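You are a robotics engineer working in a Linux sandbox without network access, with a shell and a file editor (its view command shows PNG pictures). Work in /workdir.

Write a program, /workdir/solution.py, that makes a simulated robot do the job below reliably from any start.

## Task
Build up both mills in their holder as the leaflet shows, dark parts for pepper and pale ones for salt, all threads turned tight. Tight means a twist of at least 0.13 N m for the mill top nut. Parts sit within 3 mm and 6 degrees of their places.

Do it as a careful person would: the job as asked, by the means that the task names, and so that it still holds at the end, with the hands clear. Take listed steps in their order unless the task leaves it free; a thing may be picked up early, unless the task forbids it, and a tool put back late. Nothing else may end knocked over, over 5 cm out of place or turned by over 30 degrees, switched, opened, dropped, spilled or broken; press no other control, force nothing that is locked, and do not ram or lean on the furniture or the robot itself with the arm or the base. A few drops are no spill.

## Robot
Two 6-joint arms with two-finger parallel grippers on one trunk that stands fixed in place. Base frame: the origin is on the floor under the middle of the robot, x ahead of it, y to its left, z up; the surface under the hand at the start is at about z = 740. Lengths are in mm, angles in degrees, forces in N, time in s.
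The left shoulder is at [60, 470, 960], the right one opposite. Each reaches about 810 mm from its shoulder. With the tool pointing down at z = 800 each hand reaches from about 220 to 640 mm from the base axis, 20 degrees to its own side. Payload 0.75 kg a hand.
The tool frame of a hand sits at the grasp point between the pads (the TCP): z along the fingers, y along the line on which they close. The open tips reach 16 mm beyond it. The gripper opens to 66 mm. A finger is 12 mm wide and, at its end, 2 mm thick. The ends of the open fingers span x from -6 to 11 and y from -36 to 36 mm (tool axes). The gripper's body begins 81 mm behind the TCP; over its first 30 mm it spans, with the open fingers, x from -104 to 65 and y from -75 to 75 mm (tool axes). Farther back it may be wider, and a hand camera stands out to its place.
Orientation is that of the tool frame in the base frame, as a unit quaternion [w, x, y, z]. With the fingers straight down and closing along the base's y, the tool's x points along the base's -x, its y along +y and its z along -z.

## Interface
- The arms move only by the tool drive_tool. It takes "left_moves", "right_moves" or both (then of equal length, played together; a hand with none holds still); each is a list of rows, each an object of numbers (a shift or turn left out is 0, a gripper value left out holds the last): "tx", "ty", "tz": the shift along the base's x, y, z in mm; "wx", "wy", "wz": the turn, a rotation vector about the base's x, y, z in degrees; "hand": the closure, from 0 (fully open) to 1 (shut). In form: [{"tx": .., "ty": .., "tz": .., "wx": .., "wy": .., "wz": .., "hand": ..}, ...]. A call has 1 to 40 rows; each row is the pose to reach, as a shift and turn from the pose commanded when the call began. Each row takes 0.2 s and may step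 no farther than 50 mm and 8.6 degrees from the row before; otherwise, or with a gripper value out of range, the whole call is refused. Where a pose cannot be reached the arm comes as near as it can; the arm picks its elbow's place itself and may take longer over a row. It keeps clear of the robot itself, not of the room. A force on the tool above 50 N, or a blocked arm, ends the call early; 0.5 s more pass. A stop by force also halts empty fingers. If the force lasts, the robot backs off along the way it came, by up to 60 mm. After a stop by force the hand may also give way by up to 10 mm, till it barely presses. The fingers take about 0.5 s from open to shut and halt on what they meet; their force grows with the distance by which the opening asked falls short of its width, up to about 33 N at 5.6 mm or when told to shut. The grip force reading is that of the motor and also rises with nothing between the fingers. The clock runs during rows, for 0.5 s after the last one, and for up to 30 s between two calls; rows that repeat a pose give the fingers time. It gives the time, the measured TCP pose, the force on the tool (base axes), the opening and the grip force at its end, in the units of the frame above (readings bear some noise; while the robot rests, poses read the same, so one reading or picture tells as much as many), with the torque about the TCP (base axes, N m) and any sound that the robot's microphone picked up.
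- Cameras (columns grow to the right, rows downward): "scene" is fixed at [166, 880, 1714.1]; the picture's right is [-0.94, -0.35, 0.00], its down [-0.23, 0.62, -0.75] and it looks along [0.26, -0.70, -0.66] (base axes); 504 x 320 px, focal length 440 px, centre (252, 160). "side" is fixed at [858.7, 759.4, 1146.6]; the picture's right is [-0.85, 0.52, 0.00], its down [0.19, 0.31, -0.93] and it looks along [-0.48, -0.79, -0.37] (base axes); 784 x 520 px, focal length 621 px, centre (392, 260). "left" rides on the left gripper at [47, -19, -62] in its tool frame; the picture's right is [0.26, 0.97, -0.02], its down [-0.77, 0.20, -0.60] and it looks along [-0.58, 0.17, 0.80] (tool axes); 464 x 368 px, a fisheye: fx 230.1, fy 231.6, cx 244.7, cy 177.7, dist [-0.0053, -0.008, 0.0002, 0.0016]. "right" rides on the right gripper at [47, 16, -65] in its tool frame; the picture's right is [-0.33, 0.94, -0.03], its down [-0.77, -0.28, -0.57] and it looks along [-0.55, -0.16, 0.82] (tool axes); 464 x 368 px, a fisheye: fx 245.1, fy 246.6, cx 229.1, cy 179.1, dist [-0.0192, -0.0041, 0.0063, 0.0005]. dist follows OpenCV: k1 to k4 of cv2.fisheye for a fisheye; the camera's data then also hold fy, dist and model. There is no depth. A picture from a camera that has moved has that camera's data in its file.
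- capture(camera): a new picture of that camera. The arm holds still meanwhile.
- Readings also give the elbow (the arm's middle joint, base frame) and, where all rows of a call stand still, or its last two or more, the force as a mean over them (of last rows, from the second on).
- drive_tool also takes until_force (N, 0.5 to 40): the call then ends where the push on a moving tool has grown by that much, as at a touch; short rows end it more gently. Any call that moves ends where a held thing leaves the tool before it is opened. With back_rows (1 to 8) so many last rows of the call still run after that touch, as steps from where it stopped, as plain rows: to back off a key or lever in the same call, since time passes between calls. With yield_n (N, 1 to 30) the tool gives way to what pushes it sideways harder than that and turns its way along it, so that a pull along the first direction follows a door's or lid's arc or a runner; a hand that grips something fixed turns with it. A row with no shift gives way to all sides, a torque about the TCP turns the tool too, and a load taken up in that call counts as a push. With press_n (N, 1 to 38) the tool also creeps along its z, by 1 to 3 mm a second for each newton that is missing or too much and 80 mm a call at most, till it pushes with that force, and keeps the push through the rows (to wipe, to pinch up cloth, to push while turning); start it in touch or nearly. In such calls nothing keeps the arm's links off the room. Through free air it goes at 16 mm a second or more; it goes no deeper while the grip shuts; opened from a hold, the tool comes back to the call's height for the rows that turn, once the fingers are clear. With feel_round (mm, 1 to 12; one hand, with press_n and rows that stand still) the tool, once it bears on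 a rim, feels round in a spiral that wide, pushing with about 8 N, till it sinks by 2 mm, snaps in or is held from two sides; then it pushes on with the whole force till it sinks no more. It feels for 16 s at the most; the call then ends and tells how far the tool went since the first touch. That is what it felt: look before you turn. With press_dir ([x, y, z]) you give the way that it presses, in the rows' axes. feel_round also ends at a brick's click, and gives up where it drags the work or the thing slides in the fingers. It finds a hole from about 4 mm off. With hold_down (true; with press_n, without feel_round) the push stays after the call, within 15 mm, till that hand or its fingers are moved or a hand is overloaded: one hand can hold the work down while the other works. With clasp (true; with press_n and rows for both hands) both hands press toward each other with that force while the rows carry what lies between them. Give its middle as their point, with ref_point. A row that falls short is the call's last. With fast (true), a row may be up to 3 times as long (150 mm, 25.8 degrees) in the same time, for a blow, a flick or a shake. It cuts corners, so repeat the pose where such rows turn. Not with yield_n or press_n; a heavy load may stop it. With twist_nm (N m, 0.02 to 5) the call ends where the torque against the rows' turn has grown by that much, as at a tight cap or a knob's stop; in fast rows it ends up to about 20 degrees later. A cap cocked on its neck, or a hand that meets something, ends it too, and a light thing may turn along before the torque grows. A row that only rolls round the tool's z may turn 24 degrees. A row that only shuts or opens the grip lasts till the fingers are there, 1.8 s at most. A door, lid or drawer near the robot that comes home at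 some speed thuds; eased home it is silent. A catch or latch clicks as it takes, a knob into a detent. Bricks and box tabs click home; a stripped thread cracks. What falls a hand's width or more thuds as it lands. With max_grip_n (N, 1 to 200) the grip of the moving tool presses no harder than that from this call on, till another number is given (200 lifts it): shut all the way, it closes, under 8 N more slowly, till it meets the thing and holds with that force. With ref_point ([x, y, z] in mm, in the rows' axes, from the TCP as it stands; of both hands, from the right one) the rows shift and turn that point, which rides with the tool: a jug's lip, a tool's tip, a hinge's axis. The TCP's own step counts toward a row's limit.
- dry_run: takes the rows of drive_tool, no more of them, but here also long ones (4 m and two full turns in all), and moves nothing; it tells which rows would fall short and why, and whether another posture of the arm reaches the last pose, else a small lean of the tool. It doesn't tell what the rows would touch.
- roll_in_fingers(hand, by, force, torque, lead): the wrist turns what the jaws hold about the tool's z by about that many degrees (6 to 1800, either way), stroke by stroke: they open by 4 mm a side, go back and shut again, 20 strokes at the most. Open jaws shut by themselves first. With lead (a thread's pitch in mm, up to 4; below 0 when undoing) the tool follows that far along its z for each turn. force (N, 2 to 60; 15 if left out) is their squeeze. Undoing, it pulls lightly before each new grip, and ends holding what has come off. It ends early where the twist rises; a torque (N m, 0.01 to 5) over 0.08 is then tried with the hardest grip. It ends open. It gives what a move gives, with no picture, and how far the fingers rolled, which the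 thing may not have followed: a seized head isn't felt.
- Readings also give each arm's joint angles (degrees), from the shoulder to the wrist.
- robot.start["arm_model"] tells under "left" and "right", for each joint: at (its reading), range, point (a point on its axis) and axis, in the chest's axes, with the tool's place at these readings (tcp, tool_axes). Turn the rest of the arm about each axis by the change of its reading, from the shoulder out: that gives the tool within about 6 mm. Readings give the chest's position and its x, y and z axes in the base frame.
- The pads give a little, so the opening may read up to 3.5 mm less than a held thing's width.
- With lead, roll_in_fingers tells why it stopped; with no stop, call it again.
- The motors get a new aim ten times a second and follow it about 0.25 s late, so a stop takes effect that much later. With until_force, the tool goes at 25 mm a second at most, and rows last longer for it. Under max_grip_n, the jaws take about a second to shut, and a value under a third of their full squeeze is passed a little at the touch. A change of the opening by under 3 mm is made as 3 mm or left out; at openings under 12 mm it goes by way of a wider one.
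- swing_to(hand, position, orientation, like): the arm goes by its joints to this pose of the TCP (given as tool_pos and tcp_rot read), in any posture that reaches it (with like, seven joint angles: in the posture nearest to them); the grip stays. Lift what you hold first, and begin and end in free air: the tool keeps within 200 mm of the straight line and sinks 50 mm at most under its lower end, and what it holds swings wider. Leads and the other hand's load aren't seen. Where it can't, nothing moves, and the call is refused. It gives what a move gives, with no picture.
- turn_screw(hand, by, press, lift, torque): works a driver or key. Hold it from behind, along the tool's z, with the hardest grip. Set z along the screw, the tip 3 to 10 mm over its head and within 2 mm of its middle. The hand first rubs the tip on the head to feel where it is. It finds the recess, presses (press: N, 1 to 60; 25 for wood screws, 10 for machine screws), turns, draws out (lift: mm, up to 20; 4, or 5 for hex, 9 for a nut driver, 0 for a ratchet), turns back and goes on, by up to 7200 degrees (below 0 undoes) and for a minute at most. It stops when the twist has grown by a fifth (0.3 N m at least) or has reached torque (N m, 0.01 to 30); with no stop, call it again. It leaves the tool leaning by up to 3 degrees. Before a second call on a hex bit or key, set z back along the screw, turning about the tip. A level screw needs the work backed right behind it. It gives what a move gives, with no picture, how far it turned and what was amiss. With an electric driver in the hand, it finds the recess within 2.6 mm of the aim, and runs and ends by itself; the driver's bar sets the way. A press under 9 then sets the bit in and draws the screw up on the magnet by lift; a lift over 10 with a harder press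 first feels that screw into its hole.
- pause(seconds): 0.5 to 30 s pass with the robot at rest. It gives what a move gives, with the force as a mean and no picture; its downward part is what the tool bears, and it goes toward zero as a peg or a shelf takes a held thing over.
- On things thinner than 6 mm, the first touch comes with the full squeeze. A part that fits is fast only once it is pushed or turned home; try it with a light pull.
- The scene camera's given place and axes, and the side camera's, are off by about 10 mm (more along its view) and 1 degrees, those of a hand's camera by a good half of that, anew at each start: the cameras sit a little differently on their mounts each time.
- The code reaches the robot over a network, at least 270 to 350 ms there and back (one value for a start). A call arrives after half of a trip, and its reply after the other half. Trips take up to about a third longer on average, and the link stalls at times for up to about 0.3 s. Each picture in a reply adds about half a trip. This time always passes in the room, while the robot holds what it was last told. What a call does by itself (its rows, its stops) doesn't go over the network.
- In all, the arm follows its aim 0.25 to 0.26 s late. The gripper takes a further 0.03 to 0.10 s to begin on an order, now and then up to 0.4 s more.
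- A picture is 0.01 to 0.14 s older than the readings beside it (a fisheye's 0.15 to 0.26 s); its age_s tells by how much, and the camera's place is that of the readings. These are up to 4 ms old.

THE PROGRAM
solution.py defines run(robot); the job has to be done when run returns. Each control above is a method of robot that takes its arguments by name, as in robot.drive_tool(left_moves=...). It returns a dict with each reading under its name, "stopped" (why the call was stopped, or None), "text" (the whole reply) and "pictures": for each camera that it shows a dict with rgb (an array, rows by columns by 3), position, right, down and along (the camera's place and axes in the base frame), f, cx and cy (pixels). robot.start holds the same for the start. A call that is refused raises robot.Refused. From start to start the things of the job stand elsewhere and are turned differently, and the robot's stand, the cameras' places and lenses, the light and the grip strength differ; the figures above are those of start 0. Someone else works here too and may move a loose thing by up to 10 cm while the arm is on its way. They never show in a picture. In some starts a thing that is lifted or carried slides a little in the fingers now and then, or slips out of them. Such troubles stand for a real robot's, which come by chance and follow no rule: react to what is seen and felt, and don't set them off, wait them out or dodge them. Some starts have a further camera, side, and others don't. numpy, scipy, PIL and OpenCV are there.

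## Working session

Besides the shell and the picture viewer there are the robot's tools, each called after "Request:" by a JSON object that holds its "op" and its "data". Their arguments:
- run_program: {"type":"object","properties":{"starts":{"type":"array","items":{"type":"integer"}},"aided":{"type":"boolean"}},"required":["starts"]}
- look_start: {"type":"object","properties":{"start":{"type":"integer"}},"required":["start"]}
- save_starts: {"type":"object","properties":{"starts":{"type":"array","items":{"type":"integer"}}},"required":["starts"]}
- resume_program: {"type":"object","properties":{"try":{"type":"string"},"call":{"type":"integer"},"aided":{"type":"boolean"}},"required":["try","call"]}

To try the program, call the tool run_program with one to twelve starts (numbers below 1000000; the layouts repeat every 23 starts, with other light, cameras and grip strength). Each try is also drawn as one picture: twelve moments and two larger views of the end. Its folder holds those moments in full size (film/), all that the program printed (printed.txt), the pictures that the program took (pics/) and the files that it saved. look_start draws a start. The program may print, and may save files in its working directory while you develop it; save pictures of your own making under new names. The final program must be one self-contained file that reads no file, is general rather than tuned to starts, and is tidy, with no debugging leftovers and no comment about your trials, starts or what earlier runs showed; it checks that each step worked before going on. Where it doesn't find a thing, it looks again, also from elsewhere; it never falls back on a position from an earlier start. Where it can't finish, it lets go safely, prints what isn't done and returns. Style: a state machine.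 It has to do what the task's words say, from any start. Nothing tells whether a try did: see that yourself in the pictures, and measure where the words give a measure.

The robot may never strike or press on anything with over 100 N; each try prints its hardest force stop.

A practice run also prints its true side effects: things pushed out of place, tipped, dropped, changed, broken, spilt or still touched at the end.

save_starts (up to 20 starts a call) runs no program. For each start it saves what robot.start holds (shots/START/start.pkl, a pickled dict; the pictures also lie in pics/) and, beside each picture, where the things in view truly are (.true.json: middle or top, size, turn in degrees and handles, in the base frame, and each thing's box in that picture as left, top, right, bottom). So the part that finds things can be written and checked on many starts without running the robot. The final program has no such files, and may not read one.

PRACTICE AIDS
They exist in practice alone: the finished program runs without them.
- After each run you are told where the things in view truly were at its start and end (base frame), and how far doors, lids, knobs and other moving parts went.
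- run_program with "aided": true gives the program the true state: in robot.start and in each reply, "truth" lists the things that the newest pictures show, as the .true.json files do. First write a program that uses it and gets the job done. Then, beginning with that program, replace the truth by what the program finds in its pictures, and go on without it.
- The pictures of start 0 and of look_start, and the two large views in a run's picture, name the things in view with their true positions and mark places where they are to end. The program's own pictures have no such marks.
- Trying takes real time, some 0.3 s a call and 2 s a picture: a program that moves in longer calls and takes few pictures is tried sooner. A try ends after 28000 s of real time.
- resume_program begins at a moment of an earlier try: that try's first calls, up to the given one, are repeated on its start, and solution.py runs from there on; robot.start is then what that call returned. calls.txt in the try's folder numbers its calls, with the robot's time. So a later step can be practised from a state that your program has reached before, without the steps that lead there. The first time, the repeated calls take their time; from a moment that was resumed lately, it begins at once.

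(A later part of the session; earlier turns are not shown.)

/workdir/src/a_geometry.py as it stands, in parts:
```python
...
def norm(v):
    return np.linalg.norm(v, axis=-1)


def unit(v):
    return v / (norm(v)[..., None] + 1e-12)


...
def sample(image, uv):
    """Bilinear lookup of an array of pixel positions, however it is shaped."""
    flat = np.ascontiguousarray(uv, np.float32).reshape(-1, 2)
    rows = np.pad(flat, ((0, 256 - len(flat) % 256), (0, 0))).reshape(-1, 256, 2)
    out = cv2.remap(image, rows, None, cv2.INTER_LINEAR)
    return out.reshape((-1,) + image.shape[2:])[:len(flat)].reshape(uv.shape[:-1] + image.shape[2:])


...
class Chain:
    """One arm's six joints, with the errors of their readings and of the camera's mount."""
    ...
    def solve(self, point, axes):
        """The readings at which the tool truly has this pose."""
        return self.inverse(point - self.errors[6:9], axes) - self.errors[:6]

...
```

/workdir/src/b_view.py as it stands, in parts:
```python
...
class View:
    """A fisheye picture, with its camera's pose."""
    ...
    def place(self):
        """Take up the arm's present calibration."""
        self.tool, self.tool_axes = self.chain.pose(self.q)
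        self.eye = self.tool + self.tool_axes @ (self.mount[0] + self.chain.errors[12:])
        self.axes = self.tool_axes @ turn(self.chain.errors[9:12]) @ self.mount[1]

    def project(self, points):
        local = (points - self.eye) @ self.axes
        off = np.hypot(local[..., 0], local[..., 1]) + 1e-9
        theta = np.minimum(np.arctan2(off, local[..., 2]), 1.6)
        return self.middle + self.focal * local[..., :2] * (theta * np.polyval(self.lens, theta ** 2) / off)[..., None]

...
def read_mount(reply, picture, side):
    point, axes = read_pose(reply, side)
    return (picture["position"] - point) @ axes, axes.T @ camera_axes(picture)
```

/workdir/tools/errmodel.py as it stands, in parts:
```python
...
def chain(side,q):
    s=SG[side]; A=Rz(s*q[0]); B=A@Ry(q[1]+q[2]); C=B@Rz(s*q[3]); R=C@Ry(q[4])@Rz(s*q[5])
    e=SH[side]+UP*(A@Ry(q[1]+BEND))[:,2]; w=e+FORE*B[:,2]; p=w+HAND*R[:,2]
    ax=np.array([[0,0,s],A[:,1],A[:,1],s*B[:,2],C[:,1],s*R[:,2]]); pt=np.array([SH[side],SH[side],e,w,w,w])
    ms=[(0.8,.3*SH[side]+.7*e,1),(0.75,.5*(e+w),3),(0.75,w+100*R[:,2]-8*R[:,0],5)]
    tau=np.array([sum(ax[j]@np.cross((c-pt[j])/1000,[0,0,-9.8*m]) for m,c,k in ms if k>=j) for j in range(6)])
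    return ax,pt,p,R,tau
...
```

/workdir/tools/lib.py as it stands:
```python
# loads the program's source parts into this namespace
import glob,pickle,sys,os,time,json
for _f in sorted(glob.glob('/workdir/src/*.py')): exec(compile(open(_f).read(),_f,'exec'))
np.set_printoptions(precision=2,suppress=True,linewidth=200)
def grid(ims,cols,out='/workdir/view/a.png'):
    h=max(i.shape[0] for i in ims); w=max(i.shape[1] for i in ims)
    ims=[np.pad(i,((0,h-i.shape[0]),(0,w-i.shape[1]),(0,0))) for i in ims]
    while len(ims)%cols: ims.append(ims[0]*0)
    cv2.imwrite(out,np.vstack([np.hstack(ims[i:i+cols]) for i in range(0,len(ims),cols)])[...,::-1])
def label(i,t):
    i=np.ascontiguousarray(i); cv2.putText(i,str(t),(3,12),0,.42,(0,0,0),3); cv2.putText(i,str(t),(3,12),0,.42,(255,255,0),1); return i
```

Request:
{"op": "run_program", "data": {"starts": [0,1,2,3,5,7,8,10,13,16,17,19], "aided": true}}

```text
start 0: the program ran to its end; ended at 117 s after 66 calls; force stops 0; side effects: none; picture: runs/012_start0/film.png
truly, at the start (base frame, mm): mill holder middle [540.0, -108.0, 754.0], turned 165.0 degrees; pepper grinder shaft middle [628.0, 99.0, 821.0], turned -120.0 degrees; pepper grinder ring middle [652.0, 339.0, 747.0], turned 70.0 degrees; mill spring middle [560.0, 320.0, 753.0], turned -175.0 degrees; pepper mill body middle [623.0, 160.0, 796.0], turned 171.0 degrees; shaft guide middle [498.0, 309.0, 748.0], turned -5.0 degrees; pepper mill head middle [532.0, -421.0, 764.0], turned 67.0 degrees; salt grinder shaft middle [608.0, -264.0, 821.0], turned -167.0 degrees; salt grinder ring middle [413.0, -216.0, 747.0], turned -140.0 degrees; mill spring middle [661.0, -253.0, 753.0], turned 31.0 degrees; salt mill body middle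 [521.0, -325.0, 796.0], turned 31.0 degrees; shaft guide middle [620.0, -449.0, 752.0], turned 134.0 degrees; salt mill head middle [531.0, 159.0, 764.0], turned 104.0 degrees; mill top nut middle [443.0, 285.0, 749.0], turned 145.0 degrees; mill top nut middle [480.0, -268.0, 756.0], turned -58.0 degrees; parts board middle [564.0, 173.0, 750.0], turned -97.0 degrees
truly, at the end (base frame, mm): mill holder middle [540.0, -108.0, 754.0], turned 165.0 degrees; pepper grinder shaft middle [628.0, 99.0, 821.0], turned -120.0 degrees; pepper grinder ring middle [652.0, 339.0, 747.0], turned 70.0 degrees; mill spring middle [560.0, 320.0, 753.0], turned -175.0 degrees; pepper mill body middle [623.0, 160.0, 796.0], turned 171.0 degrees; shaft guide middle [498.0, 309.0, 748.0], turned -5.0 degrees; pepper mill head middle [532.0, -421.0, 764.0], turned 67.0 degrees; salt grinder shaft middle [608.0, -264.0, 821.0], turned -167.0 degrees; salt grinder ring middle [413.0, -216.0, 747.0], turned -140.0 degrees; mill spring middle [661.0, -253.0, 753.0], turned 31.0 degrees; salt mill body middle [521.0, -325.0, 796.0], turned 31.0 degrees; shaft guide middle [620.0, -449.0, 752.0], turned 134.0 degrees; salt mill head middle [531.0, 159.0, 764.0], turned 104.0 degrees; mill top nut middle [443.0, 285.0, 749.0], turned 145.0 degrees; mill top nut middle [480.0, -268.0, 756.0], turned -58.0 degrees; parts board middle [539.0, -334.0, 750.0], turned -86.0 degrees

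start 1: the program ran to its end; ended at 118 s after 66 calls; force stops 0; side effects: none; picture: runs/012_start1/film.png
truly, at the start (base frame, mm): mill holder middle [517.0, -44.0, 761.0], turned -20.0 degrees; pepper grinder shaft middle [583.0, 161.0, 830.0], turned -14.0 degrees; pepper grinder ring middle [401.0, 150.0, 762.0], turned -169.0 degrees; mill spring middle [450.0, 219.0, 767.0], turned -145.0 degrees; pepper mill body middle [579.0, 286.0, 804.0], turned 48.0 degrees; shaft guide middle [519.0, -238.0, 762.0], turned -67.0 degrees; pepper mill head middle [378.0, 337.0, 764.0], turned -24.0 degrees; salt grinder shaft middle [630.0, -208.0, 830.0], turned -48.0 degrees; salt grinder ring middle [524.0, 204.0, 762.0], turned 143.0 degrees; mill spring middle [579.0, -215.0, 767.0], turned 61.0 degrees; salt mill body middle [466.0, -416.0, 797.0], turned -66.0 degrees; shaft guide middle [582.0, -262.0, 762.0], turned 135.0 degrees; salt mill head middle [502.0, -323.0, 771.0], turned -160.0 degrees; mill top nut middle [457.0, 103.0, 763.0], turned 73.0 degrees; mill top nut middle [692.0, -411.0, 755.0], turned 148.0 degrees; parts board middle [491.0, 202.0, 757.0], turned -72.0 degrees
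truly, at the end (base frame, mm): mill holder middle [517.0, -44.0, 761.0], turned -20.0 degrees; pepper grinder shaft middle [583.0, 161.0, 830.0], turned -14.0 degrees; pepper grinder ring middle [401.0, 150.0, 762.0], turned -169.0 degrees; mill spring middle [450.0, 219.0, 767.0], turned -145.0 degrees; pepper mill body middle [579.0, 286.0, 804.0], turned 48.0 degrees; shaft guide middle [519.0, -238.0, 762.0], turned -67.0 degrees; pepper mill head middle [378.0, 337.0, 764.0], turned -24.0 degrees; salt grinder shaft middle [630.0, -208.0, 830.0], turned -48.0 degrees; salt grinder ring middle [524.0, 204.0, 762.0], turned 143.0 degrees; mill spring middle [579.0, -215.0, 767.0], turned 61.0 degrees; salt mill body middle [466.0, -416.0, 797.0], turned -66.0 degrees; shaft guide middle [582.0, -262.0, 762.0], turned 135.0 degrees; salt mill head middle [502.0, -323.0, 771.0], turned -160.0 degrees; mill top nut middle [457.0, 103.0, 763.0], turned 73.0 degrees; mill top nut middle [692.0, -411.0, 755.0], turned 148.0 degrees; parts board middle [491.0, 202.0, 757.0], turned -72.0 degrees

start 2: the program ran to its end; ended at 117 s after 66 calls; force stops 0; side effects: none; picture: runs/012_start2/film.png
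truly, at the start (base frame, mm): mill holder middle [514.0, -52.0, 764.0], turned 133.0 degrees; pepper grinder shaft middle [604.0, -206.0, 836.0], turned 179.0 degrees; pepper grinder ring middle [459.0, 136.0, 765.0], turned -55.0 degrees; mill spring middle [415.0, 251.0, 771.0], turned -83.0 degrees; pepper mill body middle [478.0, 371.0, 801.0], turned 6.0 degrees; shaft guide middle [577.0, 346.0, 764.0], turned -43.0 degrees; pepper mill head middle [638.0, -388.0, 775.0], turned 59.0 degrees; salt grinder shaft middle [617.0, 160.0, 836.0], turned 121.0 degrees; salt grinder ring middle [664.0, -222.0, 762.0], turned 101.0 degrees; mill spring middle [480.0, -342.0, 771.0], turned 58.0 degrees; salt mill body middle [638.0, -304.0, 809.0], turned -88.0 degrees; shaft guide middle [437.0, -404.0, 758.0], turned 75.0 degrees; salt mill head middle [491.0, 209.0, 775.0], turned -34.0 degrees; mill top nut middle [591.0, 228.0, 766.0], turned 21.0 degrees; mill top nut middle [445.0, -251.0, 766.0], turned 118.0 degrees; parts board middle [529.0, 217.0, 760.0], turned -81.0 degrees
truly, at the end (base frame, mm): mill holder middle [514.0, -52.0, 764.0], turned 133.0 degrees; pepper grinder shaft middle [604.0, -206.0, 836.0], turned 179.0 degrees; pepper grinder ring middle [459.0, 136.0, 765.0], turned -55.0 degrees; mill spring middle [415.0, 251.0, 771.0], turned -83.0 degrees; pepper mill body middle [478.0, 371.0, 801.0], turned 6.0 degrees; shaft guide middle [577.0, 346.0, 764.0], turned -43.0 degrees; pepper mill head middle [638.0, -388.0, 775.0], turned 59.0 degrees; salt grinder shaft middle [617.0, 160.0, 836.0], turned 121.0 degrees; salt grinder ring middle [664.0, -222.0, 762.0], turned 101.0 degrees; mill spring middle [480.0, -342.0, 771.0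], turned 58.0 degrees; salt mill body middle [638.0, -304.0, 809.0], turned -88.0 degrees; shaft guide middle [437.0, -404.0, 758.0], turned 75.0 degrees; salt mill head middle [491.0, 209.0, 775.0], turned -34.0 degrees; mill top nut middle [591.0, 228.0, 766.0], turned 21.0 degrees; mill top nut middle [445.0, -251.0, 766.0], turned 118.0 degrees; parts board middle [559.0, -300.0, 760.0], turned -68.0 degrees

start 3: the program ran to its end; ended at 117 s after 66 calls; force stops 0; side effects: none; picture: runs/012_start3/film.png
truly, at the start (base frame, mm): mill holder middle [494.0, -87.0, 745.0], turned 32.0 degrees; pepper grinder shaft middle [582.0, 99.0, 815.0], turned 173.0 degrees; pepper grinder ring middle [482.0, -276.0, 746.0], turned -177.0 degrees; mill spring middle [428.0, 322.0, 744.0], turned 0.0 degrees; pepper mill body middle [410.0, 147.0, 789.0], turned -74.0 degrees; shaft guide middle [535.0, 316.0, 738.0], turned 24.0 degrees; pepper mill head middle [382.0, 268.0, 753.0], turned -22.0 degrees; salt grinder shaft middle [586.0, -276.0, 815.0], turned -122.0 degrees; salt grinder ring middle [560.0, 155.0, 746.0], turned 25.0 degrees; mill spring middle [576.0, -443.0, 752.0], turned 47.0 degrees; salt mill body middle [618.0, -376.0, 789.0], turned -172.0 degrees; shaft guide middle [434.0, -368.0, 746.0], turned 57.0 degrees; salt mill head middle [507.0, -393.0, 755.0], turned 82.0 degrees; mill top nut middle [478.0, 168.0, 747.0], turned -69.0 degrees; mill top nut middle [382.0, -455.0, 739.0], turned -80.0 degrees; parts board middle [507.0, 169.0, 741.0], turned -92.0 degrees
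truly, at the end (base frame, mm): mill holder middle [494.0, -87.0, 745.0], turned 32.0 degrees; pepper grinder shaft middle [582.0, 99.0, 815.0], turned 173.0 degrees; pepper grinder ring middle [482.0, -276.0, 746.0], turned -177.0 degrees; mill spring middle [428.0, 322.0, 744.0], turned 0.0 degrees; pepper mill body middle [410.0, 147.0, 789.0], turned -74.0 degrees; shaft guide middle [535.0, 316.0, 738.0], turned 24.0 degrees; pepper mill head middle [382.0, 268.0, 753.0], turned -22.0 degrees; salt grinder shaft middle [586.0, -276.0, 815.0], turned -122.0 degrees; salt grinder ring middle [560.0, 155.0, 746.0], turned 25.0 degrees; mill spring middle [576.0, -443.0, 752.0], turned 47.0 degrees; salt mill body middle [618.0, -376.0, 789.0], turned -172.0 degrees; shaft guide middle [434.0, -368.0, 746.0], turned 57.0 degrees; salt mill head middle [507.0, -393.0, 755.0], turned 82.0 degrees; mill top nut middle [478.0, 168.0, 747.0], turned -69.0 degrees; mill top nut middle [382.0, -455.0, 739.0], turned -80.0 degrees; parts board middle [518.0, -353.0, 741.0], turned -83.0 degrees

start 5: the program ran to its end; ended at 114 s after 66 calls; force stops 0; side effects: none; picture: runs/012_start5/film.png
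truly, at the start (base frame, mm): mill holder middle [512.0, -58.0, 746.0], turned -82.0 degrees; pepper grinder shaft middle [612.0, -284.0, 818.0], turned 159.0 degrees; pepper grinder ring middle [415.0, -412.0, 747.0], turned 97.0 degrees; mill spring middle [448.0, 342.0, 745.0], turned -91.0 degrees; pepper mill body middle [561.0, 306.0, 792.0], turned -24.0 degrees; shaft guide middle [434.0, 165.0, 748.0], turned -140.0 degrees; pepper mill head middle [552.0, -393.0, 757.0], turned 127.0 degrees; salt grinder shaft middle [622.0, 142.0, 818.0], turned -30.0 degrees; salt grinder ring middle [620.0, -202.0, 739.0], turned -46.0 degrees; mill spring middle [524.0, -289.0, 753.0], turned -73.0 degrees; salt mill body middle [504.0, -240.0, 792.0], turned 28.0 degrees; shaft guide middle [635.0, 259.0, 748.0], turned -159.0 degrees; salt mill head middle [561.0, 173.0, 757.0], turned 160.0 degrees; mill top nut middle [564.0, 237.0, 749.0], turned -170.0 degrees; mill top nut middle [434.0, -246.0, 749.0], turned 71.0 degrees; parts board middle [542.0, 208.0, 742.0], turned -88.0 degrees
truly, at the end (base frame, mm): mill holder middle [512.0, -58.0, 746.0], turned -82.0 degrees; pepper grinder shaft middle [612.0, -284.0, 818.0], turned 159.0 degrees; pepper grinder ring middle [415.0, -412.0, 747.0], turned 97.0 degrees; mill spring middle [448.0, 342.0, 745.0], turned -91.0 degrees; pepper mill body middle [561.0, 306.0, 792.0], turned -24.0 degrees; shaft guide middle [434.0, 165.0, 748.0], turned -140.0 degrees; pepper mill head middle [552.0, -393.0, 757.0], turned 127.0 degrees; salt grinder shaft middle [622.0, 142.0, 818.0], turned -30.0 degrees; salt grinder ring middle [620.0, -202.0, 739.0], turned -46.0 degrees; mill spring middle [524.0, -289.0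, 753.0], turned -73.0 degrees; salt mill body middle [504.0, -240.0, 792.0], turned 28.0 degrees; shaft guide middle [635.0, 259.0, 748.0], turned -159.0 degrees; salt mill head middle [561.0, 173.0, 757.0], turned 160.0 degrees; mill top nut middle [564.0, 237.0, 749.0], turned -170.0 degrees; mill top nut middle [434.0, -246.0, 749.0], turned 71.0 degrees; parts board middle [521.0, -336.0, 742.0], turned -102.0 degrees

start 7: the program ran to its end; ended at 115 s after 66 calls; force stops 0; side effects: none; picture: runs/012_start7/film.png
truly, at the start (base frame, mm): mill holder middle [540.0, -50.0, 753.0], turned -3.0 degrees; pepper grinder shaft middle [583.0, 180.0, 822.0], turned -69.0 degrees; pepper grinder ring middle [499.0, -230.0, 754.0], turned 48.0 degrees; mill spring middle [621.0, 201.0, 760.0], turned -31.0 degrees; pepper mill body middle [427.0, 363.0, 789.0], turned 24.0 degrees; shaft guide middle [528.0, 380.0, 747.0], turned -18.0 degrees; pepper mill head middle [412.0, 251.0, 764.0], turned -103.0 degrees; salt grinder shaft middle [620.0, -187.0, 822.0], turned -60.0 degrees; salt grinder ring middle [570.0, -223.0, 754.0], turned -23.0 degrees; mill spring middle [518.0, -384.0, 760.0], turned -117.0 degrees; salt mill body middle [396.0, -155.0, 763.0], turned 49.0 degrees; shaft guide middle [478.0, 227.0, 755.0], turned -149.0 degrees; salt mill head middle [462.0, -400.0, 756.0], turned 13.0 degrees; mill top nut middle [557.0, 303.0, 756.0], turned -127.0 degrees; mill top nut middle [695.0, -407.0, 748.0], turned 91.0 degrees; parts board middle [567.0, -271.0, 750.0], turned -74.0 degrees
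truly, at the end (base frame, mm): mill holder middle [540.0, -50.0, 753.0], turned -3.0 degrees; pepper grinder shaft middle [583.0, 180.0, 822.0], turned -69.0 degrees; pepper grinder ring middle [499.0, -230.0, 754.0], turned 48.0 degrees; mill spring middle [621.0, 201.0, 760.0], turned -31.0 degrees; pepper mill body middle [427.0, 363.0, 789.0], turned 24.0 degrees; shaft guide middle [528.0, 380.0, 747.0], turned -18.0 degrees; pepper mill head middle [412.0, 251.0, 764.0], turned -103.0 degrees; salt grinder shaft middle [620.0, -187.0, 822.0], turned -60.0 degrees; salt grinder ring middle [570.0, -223.0, 754.0], turned -23.0 degrees; mill spring middle [518.0, -384.0, 760.0], turned -117.0 degrees; salt mill body middle [396.0, -155.0, 763.0], turned 49.0 degrees; shaft guide middle [478.0, 227.0, 755.0], turned -149.0 degrees; salt mill head middle [462.0, -400.0, 756.0], turned 13.0 degrees; mill top nut middle [557.0, 303.0, 756.0], turned -127.0 degrees; mill top nut middle [695.0, -407.0, 748.0], turned 91.0 degrees; parts board middle [528.0, 225.0, 750.0], turned -80.0 degrees

start 8: the program ran to its end; ended at 116 s after 66 calls; force stops 0; side effects: none; picture: runs/012_start8/film.png
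truly, at the start (base frame, mm): mill holder middle [552.0, -46.0, 759.0], turned 120.0 degrees; pepper grinder shaft middle [634.0, 120.0, 829.0], turned -11.0 degrees; pepper grinder ring middle [449.0, 371.0, 753.0], turned -144.0 degrees; mill spring middle [631.0, 210.0, 766.0], turned -50.0 degrees; pepper mill body middle [583.0, 247.0, 803.0], turned -10.0 degrees; shaft guide middle [491.0, 146.0, 761.0], turned 36.0 degrees; pepper mill head middle [425.0, 129.0, 766.0], turned 74.0 degrees; salt grinder shaft middle [593.0, -248.0, 829.0], turned -81.0 degrees; salt grinder ring middle [384.0, -390.0, 758.0], turned 159.0 degrees; mill spring middle [513.0, -242.0, 766.0], turned -83.0 degrees; salt mill body middle [676.0, -301.0, 770.0], turned -104.0 degrees; shaft guide middle [382.0, -319.0, 759.0], turned 50.0 degrees; salt mill head middle [493.0, -303.0, 770.0], turned -58.0 degrees; mill top nut middle [535.0, 348.0, 754.0], turned 27.0 degrees; mill top nut middle [543.0, -433.0, 757.0], turned -17.0 degrees; parts board middle [506.0, -301.0, 755.0], turned -101.0 degrees
truly, at the end (base frame, mm): mill holder middle [552.0, -46.0, 759.0], turned 120.0 degrees; pepper grinder shaft middle [634.0, 120.0, 829.0], turned -11.0 degrees; pepper grinder ring middle [449.0, 371.0, 753.0], turned -144.0 degrees; mill spring middle [631.0, 210.0, 766.0], turned -50.0 degrees; pepper mill body middle [583.0, 247.0, 803.0], turned -10.0 degrees; shaft guide middle [491.0, 146.0, 761.0], turned 36.0 degrees; pepper mill head middle [425.0, 129.0, 766.0], turned 74.0 degrees; salt grinder shaft middle [593.0, -248.0, 829.0], turned -81.0 degrees; salt grinder ring middle [384.0, -390.0, 758.0], turned 159.0 degrees; mill spring middle [513.0, -242.0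, 766.0], turned -83.0 degrees; salt mill body middle [676.0, -301.0, 770.0], turned -104.0 degrees; shaft guide middle [382.0, -319.0, 759.0], turned 50.0 degrees; salt mill head middle [493.0, -303.0, 770.0], turned -58.0 degrees; mill top nut middle [535.0, 348.0, 754.0], turned 27.0 degrees; mill top nut middle [543.0, -433.0, 757.0], turned -17.0 degrees; parts board middle [506.0, -301.0, 755.0], turned -101.0 degrees

start 10: the program ran to its end; ended at 115 s after 66 calls; force stops 0; side effects: none; picture: runs/012_start10/film.png
truly, at the start (base frame, mm): mill holder middle [557.0, -28.0, 755.0], turned -61.0 degrees; pepper grinder shaft middle [575.0, 144.0, 822.0], turned -56.0 degrees; pepper grinder ring middle [484.0, 376.0, 748.0], turned -7.0 degrees; mill spring middle [565.0, 174.0, 761.0], turned -95.0 degrees; pepper mill body middle [458.0, 238.0, 797.0], turned 156.0 degrees; shaft guide middle [535.0, 309.0, 756.0], turned -167.0 degrees; pepper mill head middle [414.0, 189.0, 765.0], turned 13.0 degrees; salt grinder shaft middle [633.0, -209.0, 822.0], turned 72.0 degrees; salt grinder ring middle [468.0, -185.0, 748.0], turned 12.0 degrees; mill spring middle [618.0, -300.0, 761.0], turned 136.0 degrees; salt mill body middle [672.0, -470.0, 764.0], turned -171.0 degrees; shaft guide middle [460.0, -263.0, 756.0], turned 107.0 degrees; salt mill head middle [531.0, -388.0, 765.0], turned 29.0 degrees; mill top nut middle [532.0, 116.0, 757.0], turned 113.0 degrees; mill top nut middle [556.0, -319.0, 757.0], turned 30.0 degrees; parts board middle [511.0, 217.0, 751.0], turned -97.0 degrees
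truly, at the end (base frame, mm): mill holder middle [557.0, -28.0, 755.0], turned -61.0 degrees; pepper grinder shaft middle [575.0, 144.0, 822.0], turned -56.0 degrees; pepper grinder ring middle [484.0, 376.0, 748.0], turned -7.0 degrees; mill spring middle [565.0, 174.0, 761.0], turned -95.0 degrees; pepper mill body middle [458.0, 238.0, 797.0], turned 156.0 degrees; shaft guide middle [535.0, 309.0, 756.0], turned -167.0 degrees; pepper mill head middle [414.0, 189.0, 765.0], turned 13.0 degrees; salt grinder shaft middle [633.0, -209.0, 822.0], turned 72.0 degrees; salt grinder ring middle [468.0, -185.0, 748.0], turned 12.0 degrees; mill spring middle [618.0, -300.0, 761.0], turned 136.0 degrees; salt mill body middle [672.0, -470.0, 764.0], turned -171.0 degrees; shaft guide middle [460.0, -263.0, 756.0], turned 107.0 degrees; salt mill head middle [531.0, -388.0, 765.0], turned 29.0 degrees; mill top nut middle [532.0, 116.0, 757.0], turned 113.0 degrees; mill top nut middle [556.0, -319.0, 757.0], turned 30.0 degrees; parts board middle [511.0, 217.0, 751.0], turned -97.0 degrees

start 13: the program ran to its end; ended at 116 s after 66 calls; force stops 0; side effects: none; picture: runs/012_start13/film.png
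truly, at the start (base frame, mm): mill holder middle [518.0, -84.0, 756.0], turned -172.0 degrees; pepper grinder shaft middle [595.0, 124.0, 826.0], turned -160.0 degrees; pepper grinder ring middle [487.0, 332.0, 749.0], turned -172.0 degrees; mill spring middle [541.0, 143.0, 763.0], turned -32.0 degrees; pepper mill body middle [570.0, 262.0, 800.0], turned -156.0 degrees; shaft guide middle [482.0, 110.0, 757.0], turned 113.0 degrees; pepper mill head middle [407.0, 316.0, 759.0], turned 175.0 degrees; salt grinder shaft middle [684.0, -281.0, 826.0], turned 72.0 degrees; salt grinder ring middle [653.0, -207.0, 749.0], turned 170.0 degrees; mill spring middle [596.0, -294.0, 763.0], turned 59.0 degrees; salt mill body middle [749.0, -406.0, 782.0], turned 86.0 degrees; shaft guide middle [573.0, -231.0, 757.0], turned -116.0 degrees; salt mill head middle [564.0, -336.0, 766.0], turned 113.0 degrees; mill top nut middle [493.0, 235.0, 758.0], turned -43.0 degrees; mill top nut middle [469.0, -269.0, 750.0], turned -168.0 degrees; parts board middle [596.0, -334.0, 752.0], turned -101.0 degrees
truly, at the end (base frame, mm): mill holder middle [518.0, -84.0, 756.0], turned -172.0 degrees; pepper grinder shaft middle [595.0, 124.0, 826.0], turned -160.0 degrees; pepper grinder ring middle [487.0, 332.0, 749.0], turned -172.0 degrees; mill spring middle [541.0, 143.0, 763.0], turned -32.0 degrees; pepper mill body middle [570.0, 262.0, 800.0], turned -156.0 degrees; shaft guide middle [482.0, 110.0, 757.0], turned 113.0 degrees; pepper mill head middle [407.0, 316.0, 759.0], turned 175.0 degrees; salt grinder shaft middle [684.0, -281.0, 826.0], turned 72.0 degrees; salt grinder ring middle [653.0, -207.0, 749.0], turned 170.0 degrees; mill spring middle [596.0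, -294.0, 763.0], turned 59.0 degrees; salt mill body middle [749.0, -406.0, 782.0], turned 86.0 degrees; shaft guide middle [573.0, -231.0, 757.0], turned -116.0 degrees; salt mill head middle [564.0, -336.0, 766.0], turned 113.0 degrees; mill top nut middle [493.0, 235.0, 758.0], turned -43.0 degrees; mill top nut middle [469.0, -269.0, 750.0], turned -168.0 degrees; parts board middle [507.0, 178.0, 752.0], turned -80.0 degrees

start 16: the program ran to its end; ended at 118 s after 66 calls; force stops 0; side effects: none; picture: runs/012_start16/film.png
truly, at the start (base frame, mm): mill holder middle [503.0, -99.0, 745.0], turned 152.0 degrees; pepper grinder shaft middle [664.0, 83.0, 813.0], turned 139.0 degrees; pepper grinder ring middle [606.0, 177.0, 746.0], turned 4.0 degrees; mill spring middle [600.0, 330.0, 744.0], turned -10.0 degrees; pepper mill body middle [555.0, 72.0, 788.0], turned 18.0 degrees; shaft guide middle [472.0, 211.0, 747.0], turned 175.0 degrees; pepper mill head middle [616.0, 253.0, 756.0], turned -129.0 degrees; salt grinder shaft middle [624.0, -326.0, 813.0], turned 47.0 degrees; salt grinder ring middle [491.0, -265.0, 746.0], turned -1.0 degrees; mill spring middle [414.0, -444.0, 744.0], turned 32.0 degrees; salt mill body middle [591.0, -396.0, 788.0], turned -38.0 degrees; shaft guide middle [401.0, -364.0, 744.0], turned 97.0 degrees; salt mill head middle [571.0, -443.0, 756.0], turned 93.0 degrees; mill top nut middle [661.0, 126.0, 747.0], turned 87.0 degrees; mill top nut middle [510.0, -392.0, 747.0], turned -176.0 degrees; parts board middle [532.0, -360.0, 742.0], turned -112.0 degrees
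truly, at the end (base frame, mm): mill holder middle [503.0, -99.0, 745.0], turned 152.0 degrees; pepper grinder shaft middle [664.0, 83.0, 813.0], turned 139.0 degrees; pepper grinder ring middle [606.0, 177.0, 746.0], turned 4.0 degrees; mill spring middle [600.0, 330.0, 744.0], turned -10.0 degrees; pepper mill body middle [555.0, 72.0, 788.0], turned 18.0 degrees; shaft guide middle [472.0, 211.0, 747.0], turned 175.0 degrees; pepper mill head middle [616.0, 253.0, 756.0], turned -129.0 degrees; salt grinder shaft middle [624.0, -326.0, 813.0], turned 47.0 degrees; salt grinder ring middle [491.0, -265.0, 746.0], turned -1.0 degrees; mill spring middle [414.0, -444.0, 744.0], turned 32.0 degrees; salt mill body middle [591.0, -396.0, 788.0], turned -38.0 degrees; shaft guide middle [401.0, -364.0, 744.0], turned 97.0 degrees; salt mill head middle [571.0, -443.0, 756.0], turned 93.0 degrees; mill top nut middle [661.0, 126.0, 747.0], turned 87.0 degrees; mill top nut middle [510.0, -392.0, 747.0], turned -176.0 degrees; parts board middle [532.0, -360.0, 742.0], turned -112.0 degrees

start 17: the program ran to its end; ended at 115 s after 66 calls; force stops 0; side effects: none; picture: runs/012_start17/film.png
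truly, at the start (base frame, mm): mill holder middle [595.0, -204.0, 760.0], turned -20.0 degrees; pepper grinder shaft middle [620.0, -345.0, 832.0], turned -131.0 degrees; pepper grinder ring middle [662.0, 93.0, 761.0], turned -143.0 degrees; mill spring middle [586.0, 41.0, 767.0], turned -119.0 degrees; pepper mill body middle [580.0, 263.0, 797.0], turned 86.0 degrees; shaft guide middle [507.0, 60.0, 762.0], turned 99.0 degrees; pepper mill head middle [575.0, 160.0, 771.0], turned 74.0 degrees; salt grinder shaft middle [642.0, -5.0, 832.0], turned -146.0 degrees; salt grinder ring middle [443.0, -273.0, 759.0], turned -124.0 degrees; mill spring middle [536.0, -304.0, 767.0], turned -62.0 degrees; salt mill body middle [494.0, -450.0, 805.0], turned -169.0 degrees; shaft guide middle [530.0, -399.0, 762.0], turned 84.0 degrees; salt mill head middle [470.0, -351.0, 771.0], turned 118.0 degrees; mill top nut middle [467.0, 192.0, 755.0], turned 91.0 degrees; mill top nut middle [578.0, -517.0, 762.0], turned -93.0 degrees; parts board middle [532.0, -400.0, 756.0], turned -100.0 degrees
truly, at the end (base frame, mm): mill holder middle [595.0, -204.0, 760.0], turned -20.0 degrees; pepper grinder shaft middle [620.0, -345.0, 832.0], turned -131.0 degrees; pepper grinder ring middle [662.0, 93.0, 761.0], turned -143.0 degrees; mill spring middle [586.0, 41.0, 767.0], turned -119.0 degrees; pepper mill body middle [580.0, 263.0, 797.0], turned 86.0 degrees; shaft guide middle [507.0, 60.0, 762.0], turned 99.0 degrees; pepper mill head middle [575.0, 160.0, 771.0], turned 74.0 degrees; salt grinder shaft middle [642.0, -5.0, 832.0], turned -146.0 degrees; salt grinder ring middle [443.0, -273.0, 759.0], turned -124.0 degrees; mill spring middle [536.0, -304.0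, 767.0], turned -62.0 degrees; salt mill body middle [494.0, -450.0, 805.0], turned -169.0 degrees; shaft guide middle [530.0, -399.0, 762.0], turned 84.0 degrees; salt mill head middle [470.0, -351.0, 771.0], turned 118.0 degrees; mill top nut middle [467.0, 192.0, 755.0], turned 91.0 degrees; mill top nut middle [578.0, -517.0, 762.0], turned -93.0 degrees; parts board middle [532.0, -400.0, 756.0], turned -100.0 degrees

start 19: the program ran to its end; ended at 114 s after 66 calls; force stops 0; side effects: none; picture: runs/012_start19/film.png
truly, at the start (base frame, mm): mill holder middle [537.0, -53.0, 749.0], turned -152.0 degrees; pepper grinder shaft middle [640.0, -216.0, 817.0], turned 25.0 degrees; pepper grinder ring middle [465.0, 169.0, 750.0], turned 170.0 degrees; mill spring middle [557.0, 263.0, 756.0], turned -137.0 degrees; pepper mill body middle [649.0, 316.0, 792.0], turned -16.0 degrees; shaft guide middle [660.0, 403.0, 743.0], turned -101.0 degrees; pepper mill head middle [541.0, -388.0, 759.0], turned 48.0 degrees; salt grinder shaft middle [634.0, 175.0, 817.0], turned 70.0 degrees; salt grinder ring middle [700.0, -250.0, 746.0], turned -29.0 degrees; mill spring middle [452.0, -324.0, 748.0], turned -37.0 degrees; salt mill body middle [616.0, -326.0, 792.0], turned 23.0 degrees; shaft guide middle [471.0, -235.0, 750.0], turned 163.0 degrees; salt mill head middle [491.0, 249.0, 759.0], turned 133.0 degrees; mill top nut middle [582.0, 399.0, 744.0], turned -176.0 degrees; mill top nut middle [586.0, -218.0, 751.0], turned -94.0 degrees; parts board middle [580.0, -294.0, 745.0], turned -79.0 degrees
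truly, at the end (base frame, mm): mill holder middle [537.0, -53.0, 749.0], turned -152.0 degrees; pepper grinder shaft middle [640.0, -216.0, 817.0], turned 25.0 degrees; pepper grinder ring middle [465.0, 169.0, 750.0], turned 170.0 degrees; mill spring middle [557.0, 263.0, 756.0], turned -137.0 degrees; pepper mill body middle [649.0, 316.0, 792.0], turned -16.0 degrees; shaft guide middle [660.0, 403.0, 743.0], turned -101.0 degrees; pepper mill head middle [541.0, -388.0, 759.0], turned 48.0 degrees; salt grinder shaft middle [634.0, 175.0, 817.0], turned 70.0 degrees; salt grinder ring middle [700.0, -250.0, 746.0], turned -29.0 degrees; mill spring middle [452.0, -324.0, 748.0], turned -37.0 degrees; salt mill body middle [616.0, -326.0, 792.0], turned 23.0 degrees; shaft guide middle [471.0, -235.0, 750.0], turned 163.0 degrees; salt mill head middle [491.0, 249.0, 759.0], turned 133.0 degrees; mill top nut middle [582.0, 399.0, 744.0], turned -176.0 degrees; mill top nut middle [586.0, -218.0, 751.0], turned -94.0 degrees; parts board middle [580.0, -294.0, 745.0], turned -79.0 degrees
```

```bash
cd /workdir; cat > src/c_calibrate.py <<'EOF'


# -------------------------------------------------------- self-calibration

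def floor_grid(height, pitch):
    """Points over the work area at one height, rows along x and columns along y."""
    x, y = np.arange(180, 860, pitch), np.arange(-660, 600, pitch)
    return np.stack(np.broadcast_arrays(x[:, None], y, height), -1)


def table_features(view, table):
    """Features of the picture laid flat on the table: places, rays in the camera's axes, descriptors."""
    points = floor_grid(table, 1.25)
    uv = view.project(points)
    mask = sample(view.clear, uv) * (norm(points - view.eye) < 2 * (view.eye[2] - table)).astype(np.float32)
    grey = sample(np.log(view.rgb @ np.float32([0.2, 0.35, 0.45]) + 10), uv)
    grey -= cv2.GaussianBlur(grey * mask, (0, 0), 10) / (cv2.GaussianBlur(mask, (0, 0), 10) + 1e-4)
    grey = np.uint8(np.clip(128 + 33 * np.arcsinh(grey / 0.03) * mask, 0, 255))
    sift = cv2.SIFT_create(1200, contrastThreshold=0.02, edgeThreshold=8, enable_precise_upscale=True)
    found = sift.detect(grey, cv2.erode(np.uint8(mask), np.ones((9, 9))))
    found, descriptors = sift.compute(grey, [cv2.KeyPoint(*k.pt, k.size, 0, 0, k.octave)
                                             for k in {k.pt: k for k in found}.values() if k.size < 10])
    if len(found) < 2:
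        return None
    places = points[0, 0] + 1.25 * np.array([(k.pt[1], k.pt[0], 0) for k in found])
    return places, unit(places - view.eye) @ view.axes, descriptors


def match_features(features):
    pairs, rays = [], []
    for (i, a), (j, b) in itertools.combinations([f for f in enumerate(features) if f[1]], 2):
        distance = (a[2] ** 2).sum(1)[:, None] + (b[2] ** 2).sum(1) - 2 * a[2] @ b[2].T
        best, (first, second) = distance.argmin(1), np.partition(distance, 1, axis=1)[:, :2].T
        good = ((first < 0.5 * second) & (first < 5e4) & (distance.argmin(0)[best] == np.arange(len(best)))
                & (norm(a[0] - b[0][best]) < 130))
        if good.sum() >= 8:
            pairs += [(i, j)] * good.sum()
            rays.append(np.stack([a[1][good], b[1][best[good]]], 1))
    return np.array(pairs), np.concatenate(rays or [np.zeros((0, 2, 3))])


def calibrate(chains, views, table):
    """Find the joints' and cameras' errors and the table's height from points seen in several views.

    Returns the height and how many matches agree with the result.
    """
    pairs, rays = match_features([table_features(view, table) for view in views])
    if len(pairs) < 200:
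        return table, 0
    spread = np.r_[np.tile([1, 1, 1, 2, 2, 3, 6, 6, 6, 0.5, 0.5, 0.5, 4, 4, 4], 2), 1e4]

    def misfit(x):
        """For each match, in pixels: how far its rays miss each other, and the table."""
        chains[0].errors, chains[1].errors = x[:15], x[15:30]
        for view in views:
            view.place()
        eyes = np.array([view.eye for view in views])[pairs]
        a, b = np.einsum("nkij,nkj->kni", np.array([view.axes for view in views])[pairs], rays)
        base = eyes[:, 1] - eyes[:, 0]
        miss = (np.cross(a, b) * base).sum(1) / np.hypot(norm(np.cross(a, base)), norm(np.cross(b, base)))
        landed = eyes[:, 0] + a * ((x[30] - eyes[:, 0, 2]) / a[:, 2])[:, None]
        rise = (unit(landed - eyes[:, 1]) * unit(np.cross(np.cross(b, base), b))).sum(1)
        return 240 * np.stack([miss, 0.7 * rise])

    x = np.r_[chains[0].errors, chains[1].errors, table]
    for scale in (30, 12, 5, 2, 1, 0.6, 0.5):
        now = misfit(x)
        slope = np.stack([(misfit(x + step) - now) * 100 for step in np.eye(31) / 100], -1)
        flat, change = slope.reshape(-1, 31), np.zeros(31)
        for _ in range(8):
            weight = np.cumprod(1 / (1 + ((now + slope @ change) / (2 * scale)) ** 2) ** 2, 0).ravel() / scale ** 2 / 10
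            change = -np.linalg.solve(flat.T * weight @ flat + np.diag(spread ** -2.0),
                                      flat.T @ (weight * now.ravel()) + x / spread ** 2)
        x = x + change
    return x[30], int((abs(misfit(x)) < 1).all(0).sum())
EOF
cat > tools/prep.py <<'EOF'
# calibrates recorded surveys and caches the views: data/START.pkl
from lib import *
os.makedirs('/workdir/data',exist_ok=True)
for d in sys.argv[1:]:
    st,log=pickle.load(open(d+'/survey.pkl','rb')); s=int(d.split('start')[1]); t=time.time()
    ch={k:Chain(k) for k in('left','right')}; mount={k:read_mount(st,st['pictures'][k],k) for k in ch}
    V=[View(e['pic'],ch[e['side']],mount[e['side']],66) for e in log]
    z,n=calibrate(list(ch.values()),V,740.)
    e1=np.r_[ch['left'].errors,ch['right'].errors]
    z2,n2=calibrate(list(ch.values()),V,z)
    e2=np.r_[ch['left'].errors,ch['right'].errors]
    T={(t['name'],tuple(t['centre'])):t for e in log for t in e['truth']}; T=list(T.values())
    print(s,'z',round(z,1),round(z2,1),[t['foot_top_z'][0] for t in T if 'holder' in t['name']],n,n2,'t',round(time.time()-t),'X',e2[12:15],e2[27:],'dX',abs(e1-e2)[[12,13,14,27,28,29]].max().round(2),'q-read',np.mean([v.q-e['q'] for v,e in zip(V,log)],0))
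    pickle.dump((log,mount,e2,z2,T),open(f'/workdir/data/{s}.pkl','wb'))
EOF
cat >> tools/lib.py <<'EOF'
def load(s):
    log,mount,e,z,T=pickle.load(open(f'/workdir/data/{s}.pkl','rb'))
    ch={k:Chain(k) for k in('left','right')}; ch['left'].errors=e[:15]; ch['right'].errors=e[15:]
    return [View(e['pic'],ch[e['side']],mount[e['side']],66) for e in log],z,T,ch
def have(): return sorted(int(os.path.basename(f)[:-4]) for f in glob.glob('/workdir/data/[0-9]*.pkl'))
EOF
cd tools; export OMP_NUM_THREADS=1 OPENBLAS_NUM_THREADS=1; ls -d ../runs/012_* | xargs -P2 -n6 python prep.py
```

```text
0 z 738.8 738.8 [740.0] 1423 1654 t 19 X [-7.99 -3.57  3.71] [-5.02  7.29 -1.1 ] dX 0.28 q-read [ 0.   -0.01  0.03  0.01 -0.04 -0.02]
1 z 746.4 746.2 [746.0] 1423 1371 t 20 X [-10.03  -2.82   9.05] [ 0.41 -0.6  -4.44] dX 0.19 q-read [ 0.    0.03 -0.01 -0.01 -0.   -0.02]
10 z 741.3 740.5 [741.0] 670 687 t 19 X [-7.81  4.22 12.9 ] [-1.89 -2.62  4.18] dX 0.84 q-read [-0.   -0.03  0.08 -0.   -0.1  -0.06]
13 z 743.4 742.8 [741.0] 779 820 t 19 X [3.3  9.23 8.43] [-7.13 -0.02  2.78] dX 0.94 q-read [-0.01  0.04 -0.09  0.02  0.09 -0.02]
16 z 730.2 730.3 [731.0] 1312 1464 t 20 X [ 2.21 -4.09 -7.2 ] [-2.9  -1.22 -2.28] dX 0.24 q-read [ 0.   -0.02  0.06 -0.01 -0.07  0.01]
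17 z 745.7 745.7 [745.0] 1198 1221 t 20 X [-3.65  2.54  8.17] [-4.85  3.35  1.4 ] dX 0.41 q-read [ 0.01  0.04 -0.08 -0.02  0.06 -0.01]
19 z 735.0 735.1 [735.0] 805 899 t 19 X [ 1.79  5.85 12.03] [4.76 7.39 3.03] dX 0.24 q-read [-0.01  0.07 -0.18 -0.01  0.15 -0.02]
2 z 749.1 749.6 [749.0] 427 501 t 20 X [ 4.82 -1.89 -1.79] [ 0.01  0.42 -4.97] dX 0.25 q-read [-0.01  0.02  0.02  0.01  0.01 -0.03]
3 z 728.3 728.3 [730.0] 834 1003 t 19 X [-1.97  2.91  2.73] [-3.83 -3.77  7.17] dX 0.29 q-read [-0.01  0.11 -0.25  0.02  0.26 -0.03]
5 z 730.1 730.2 [731.0] 649 723 t 19 X [-2.23  2.98 -0.39] [-5.56  3.87 -4.67] dX 0.33 q-read [ 0.01 -0.03  0.04 -0.03 -0.04  0.03]
7 z 740.3 740.4 [739.0] 1129 1213 t 19 X [-1.03 -3.35 -2.58] [-7.47 -3.01  9.68] dX 0.18 q-read [-0.    0.02 -0.06 -0.01  0.08 -0.01]
8 z 743.4 743.8 [745.0] 1055 1222 t 21 X [-0.78  3.87  5.45] [ 2.54  2.19 -1.85] dX 0.36 q-read [ 0.01 -0.    0.05 -0.03 -0.04  0.01]
```

```bash
cd /workdir/tools; sed -i 's/0.5, 0.5, 0.5, 4, 4, 4\]/0.5, 0.5, 0.5, 6, 6, 6]/' ../src/c_calibrate.py; cat > /tmp/z.py <<'EOF'
import sys; sys.path.insert(0,'/workdir/tools')
from lib import *
ims=[]
for s in have():
    V,z,T,ch=load(s)
    for side,sg in(('left',1),('right',-1)):
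        vs=[v for v in V if v.chain.side==side]; v=vs[0]; im=np.mean([v.rgb for v in vs],0)
        x=np.arange(-16,26,1/3); zz=np.arange(-62,22,1/3)
        G=np.stack(np.broadcast_arrays(x[None],sg*33.,zz[:,None]),-1)
        w=sample(np.uint8((im*1.6).clip(0,255)),v.project(v.tool+G@v.tool_axes.T)).copy()
        for a,b in((-1.5,15.5),(8.5,15.5),(3.7,-5),(-14,-50),(21.5,-42)): cv2.circle(w,(int((a+16)*3),int((b+62)*3)),1,(0,255,0),-1)
        ims.append(label(w,f'{s}{side[0]}'))
grid(ims,12)
EOF
python /tmp/z.py
```

```text
(no output)
```

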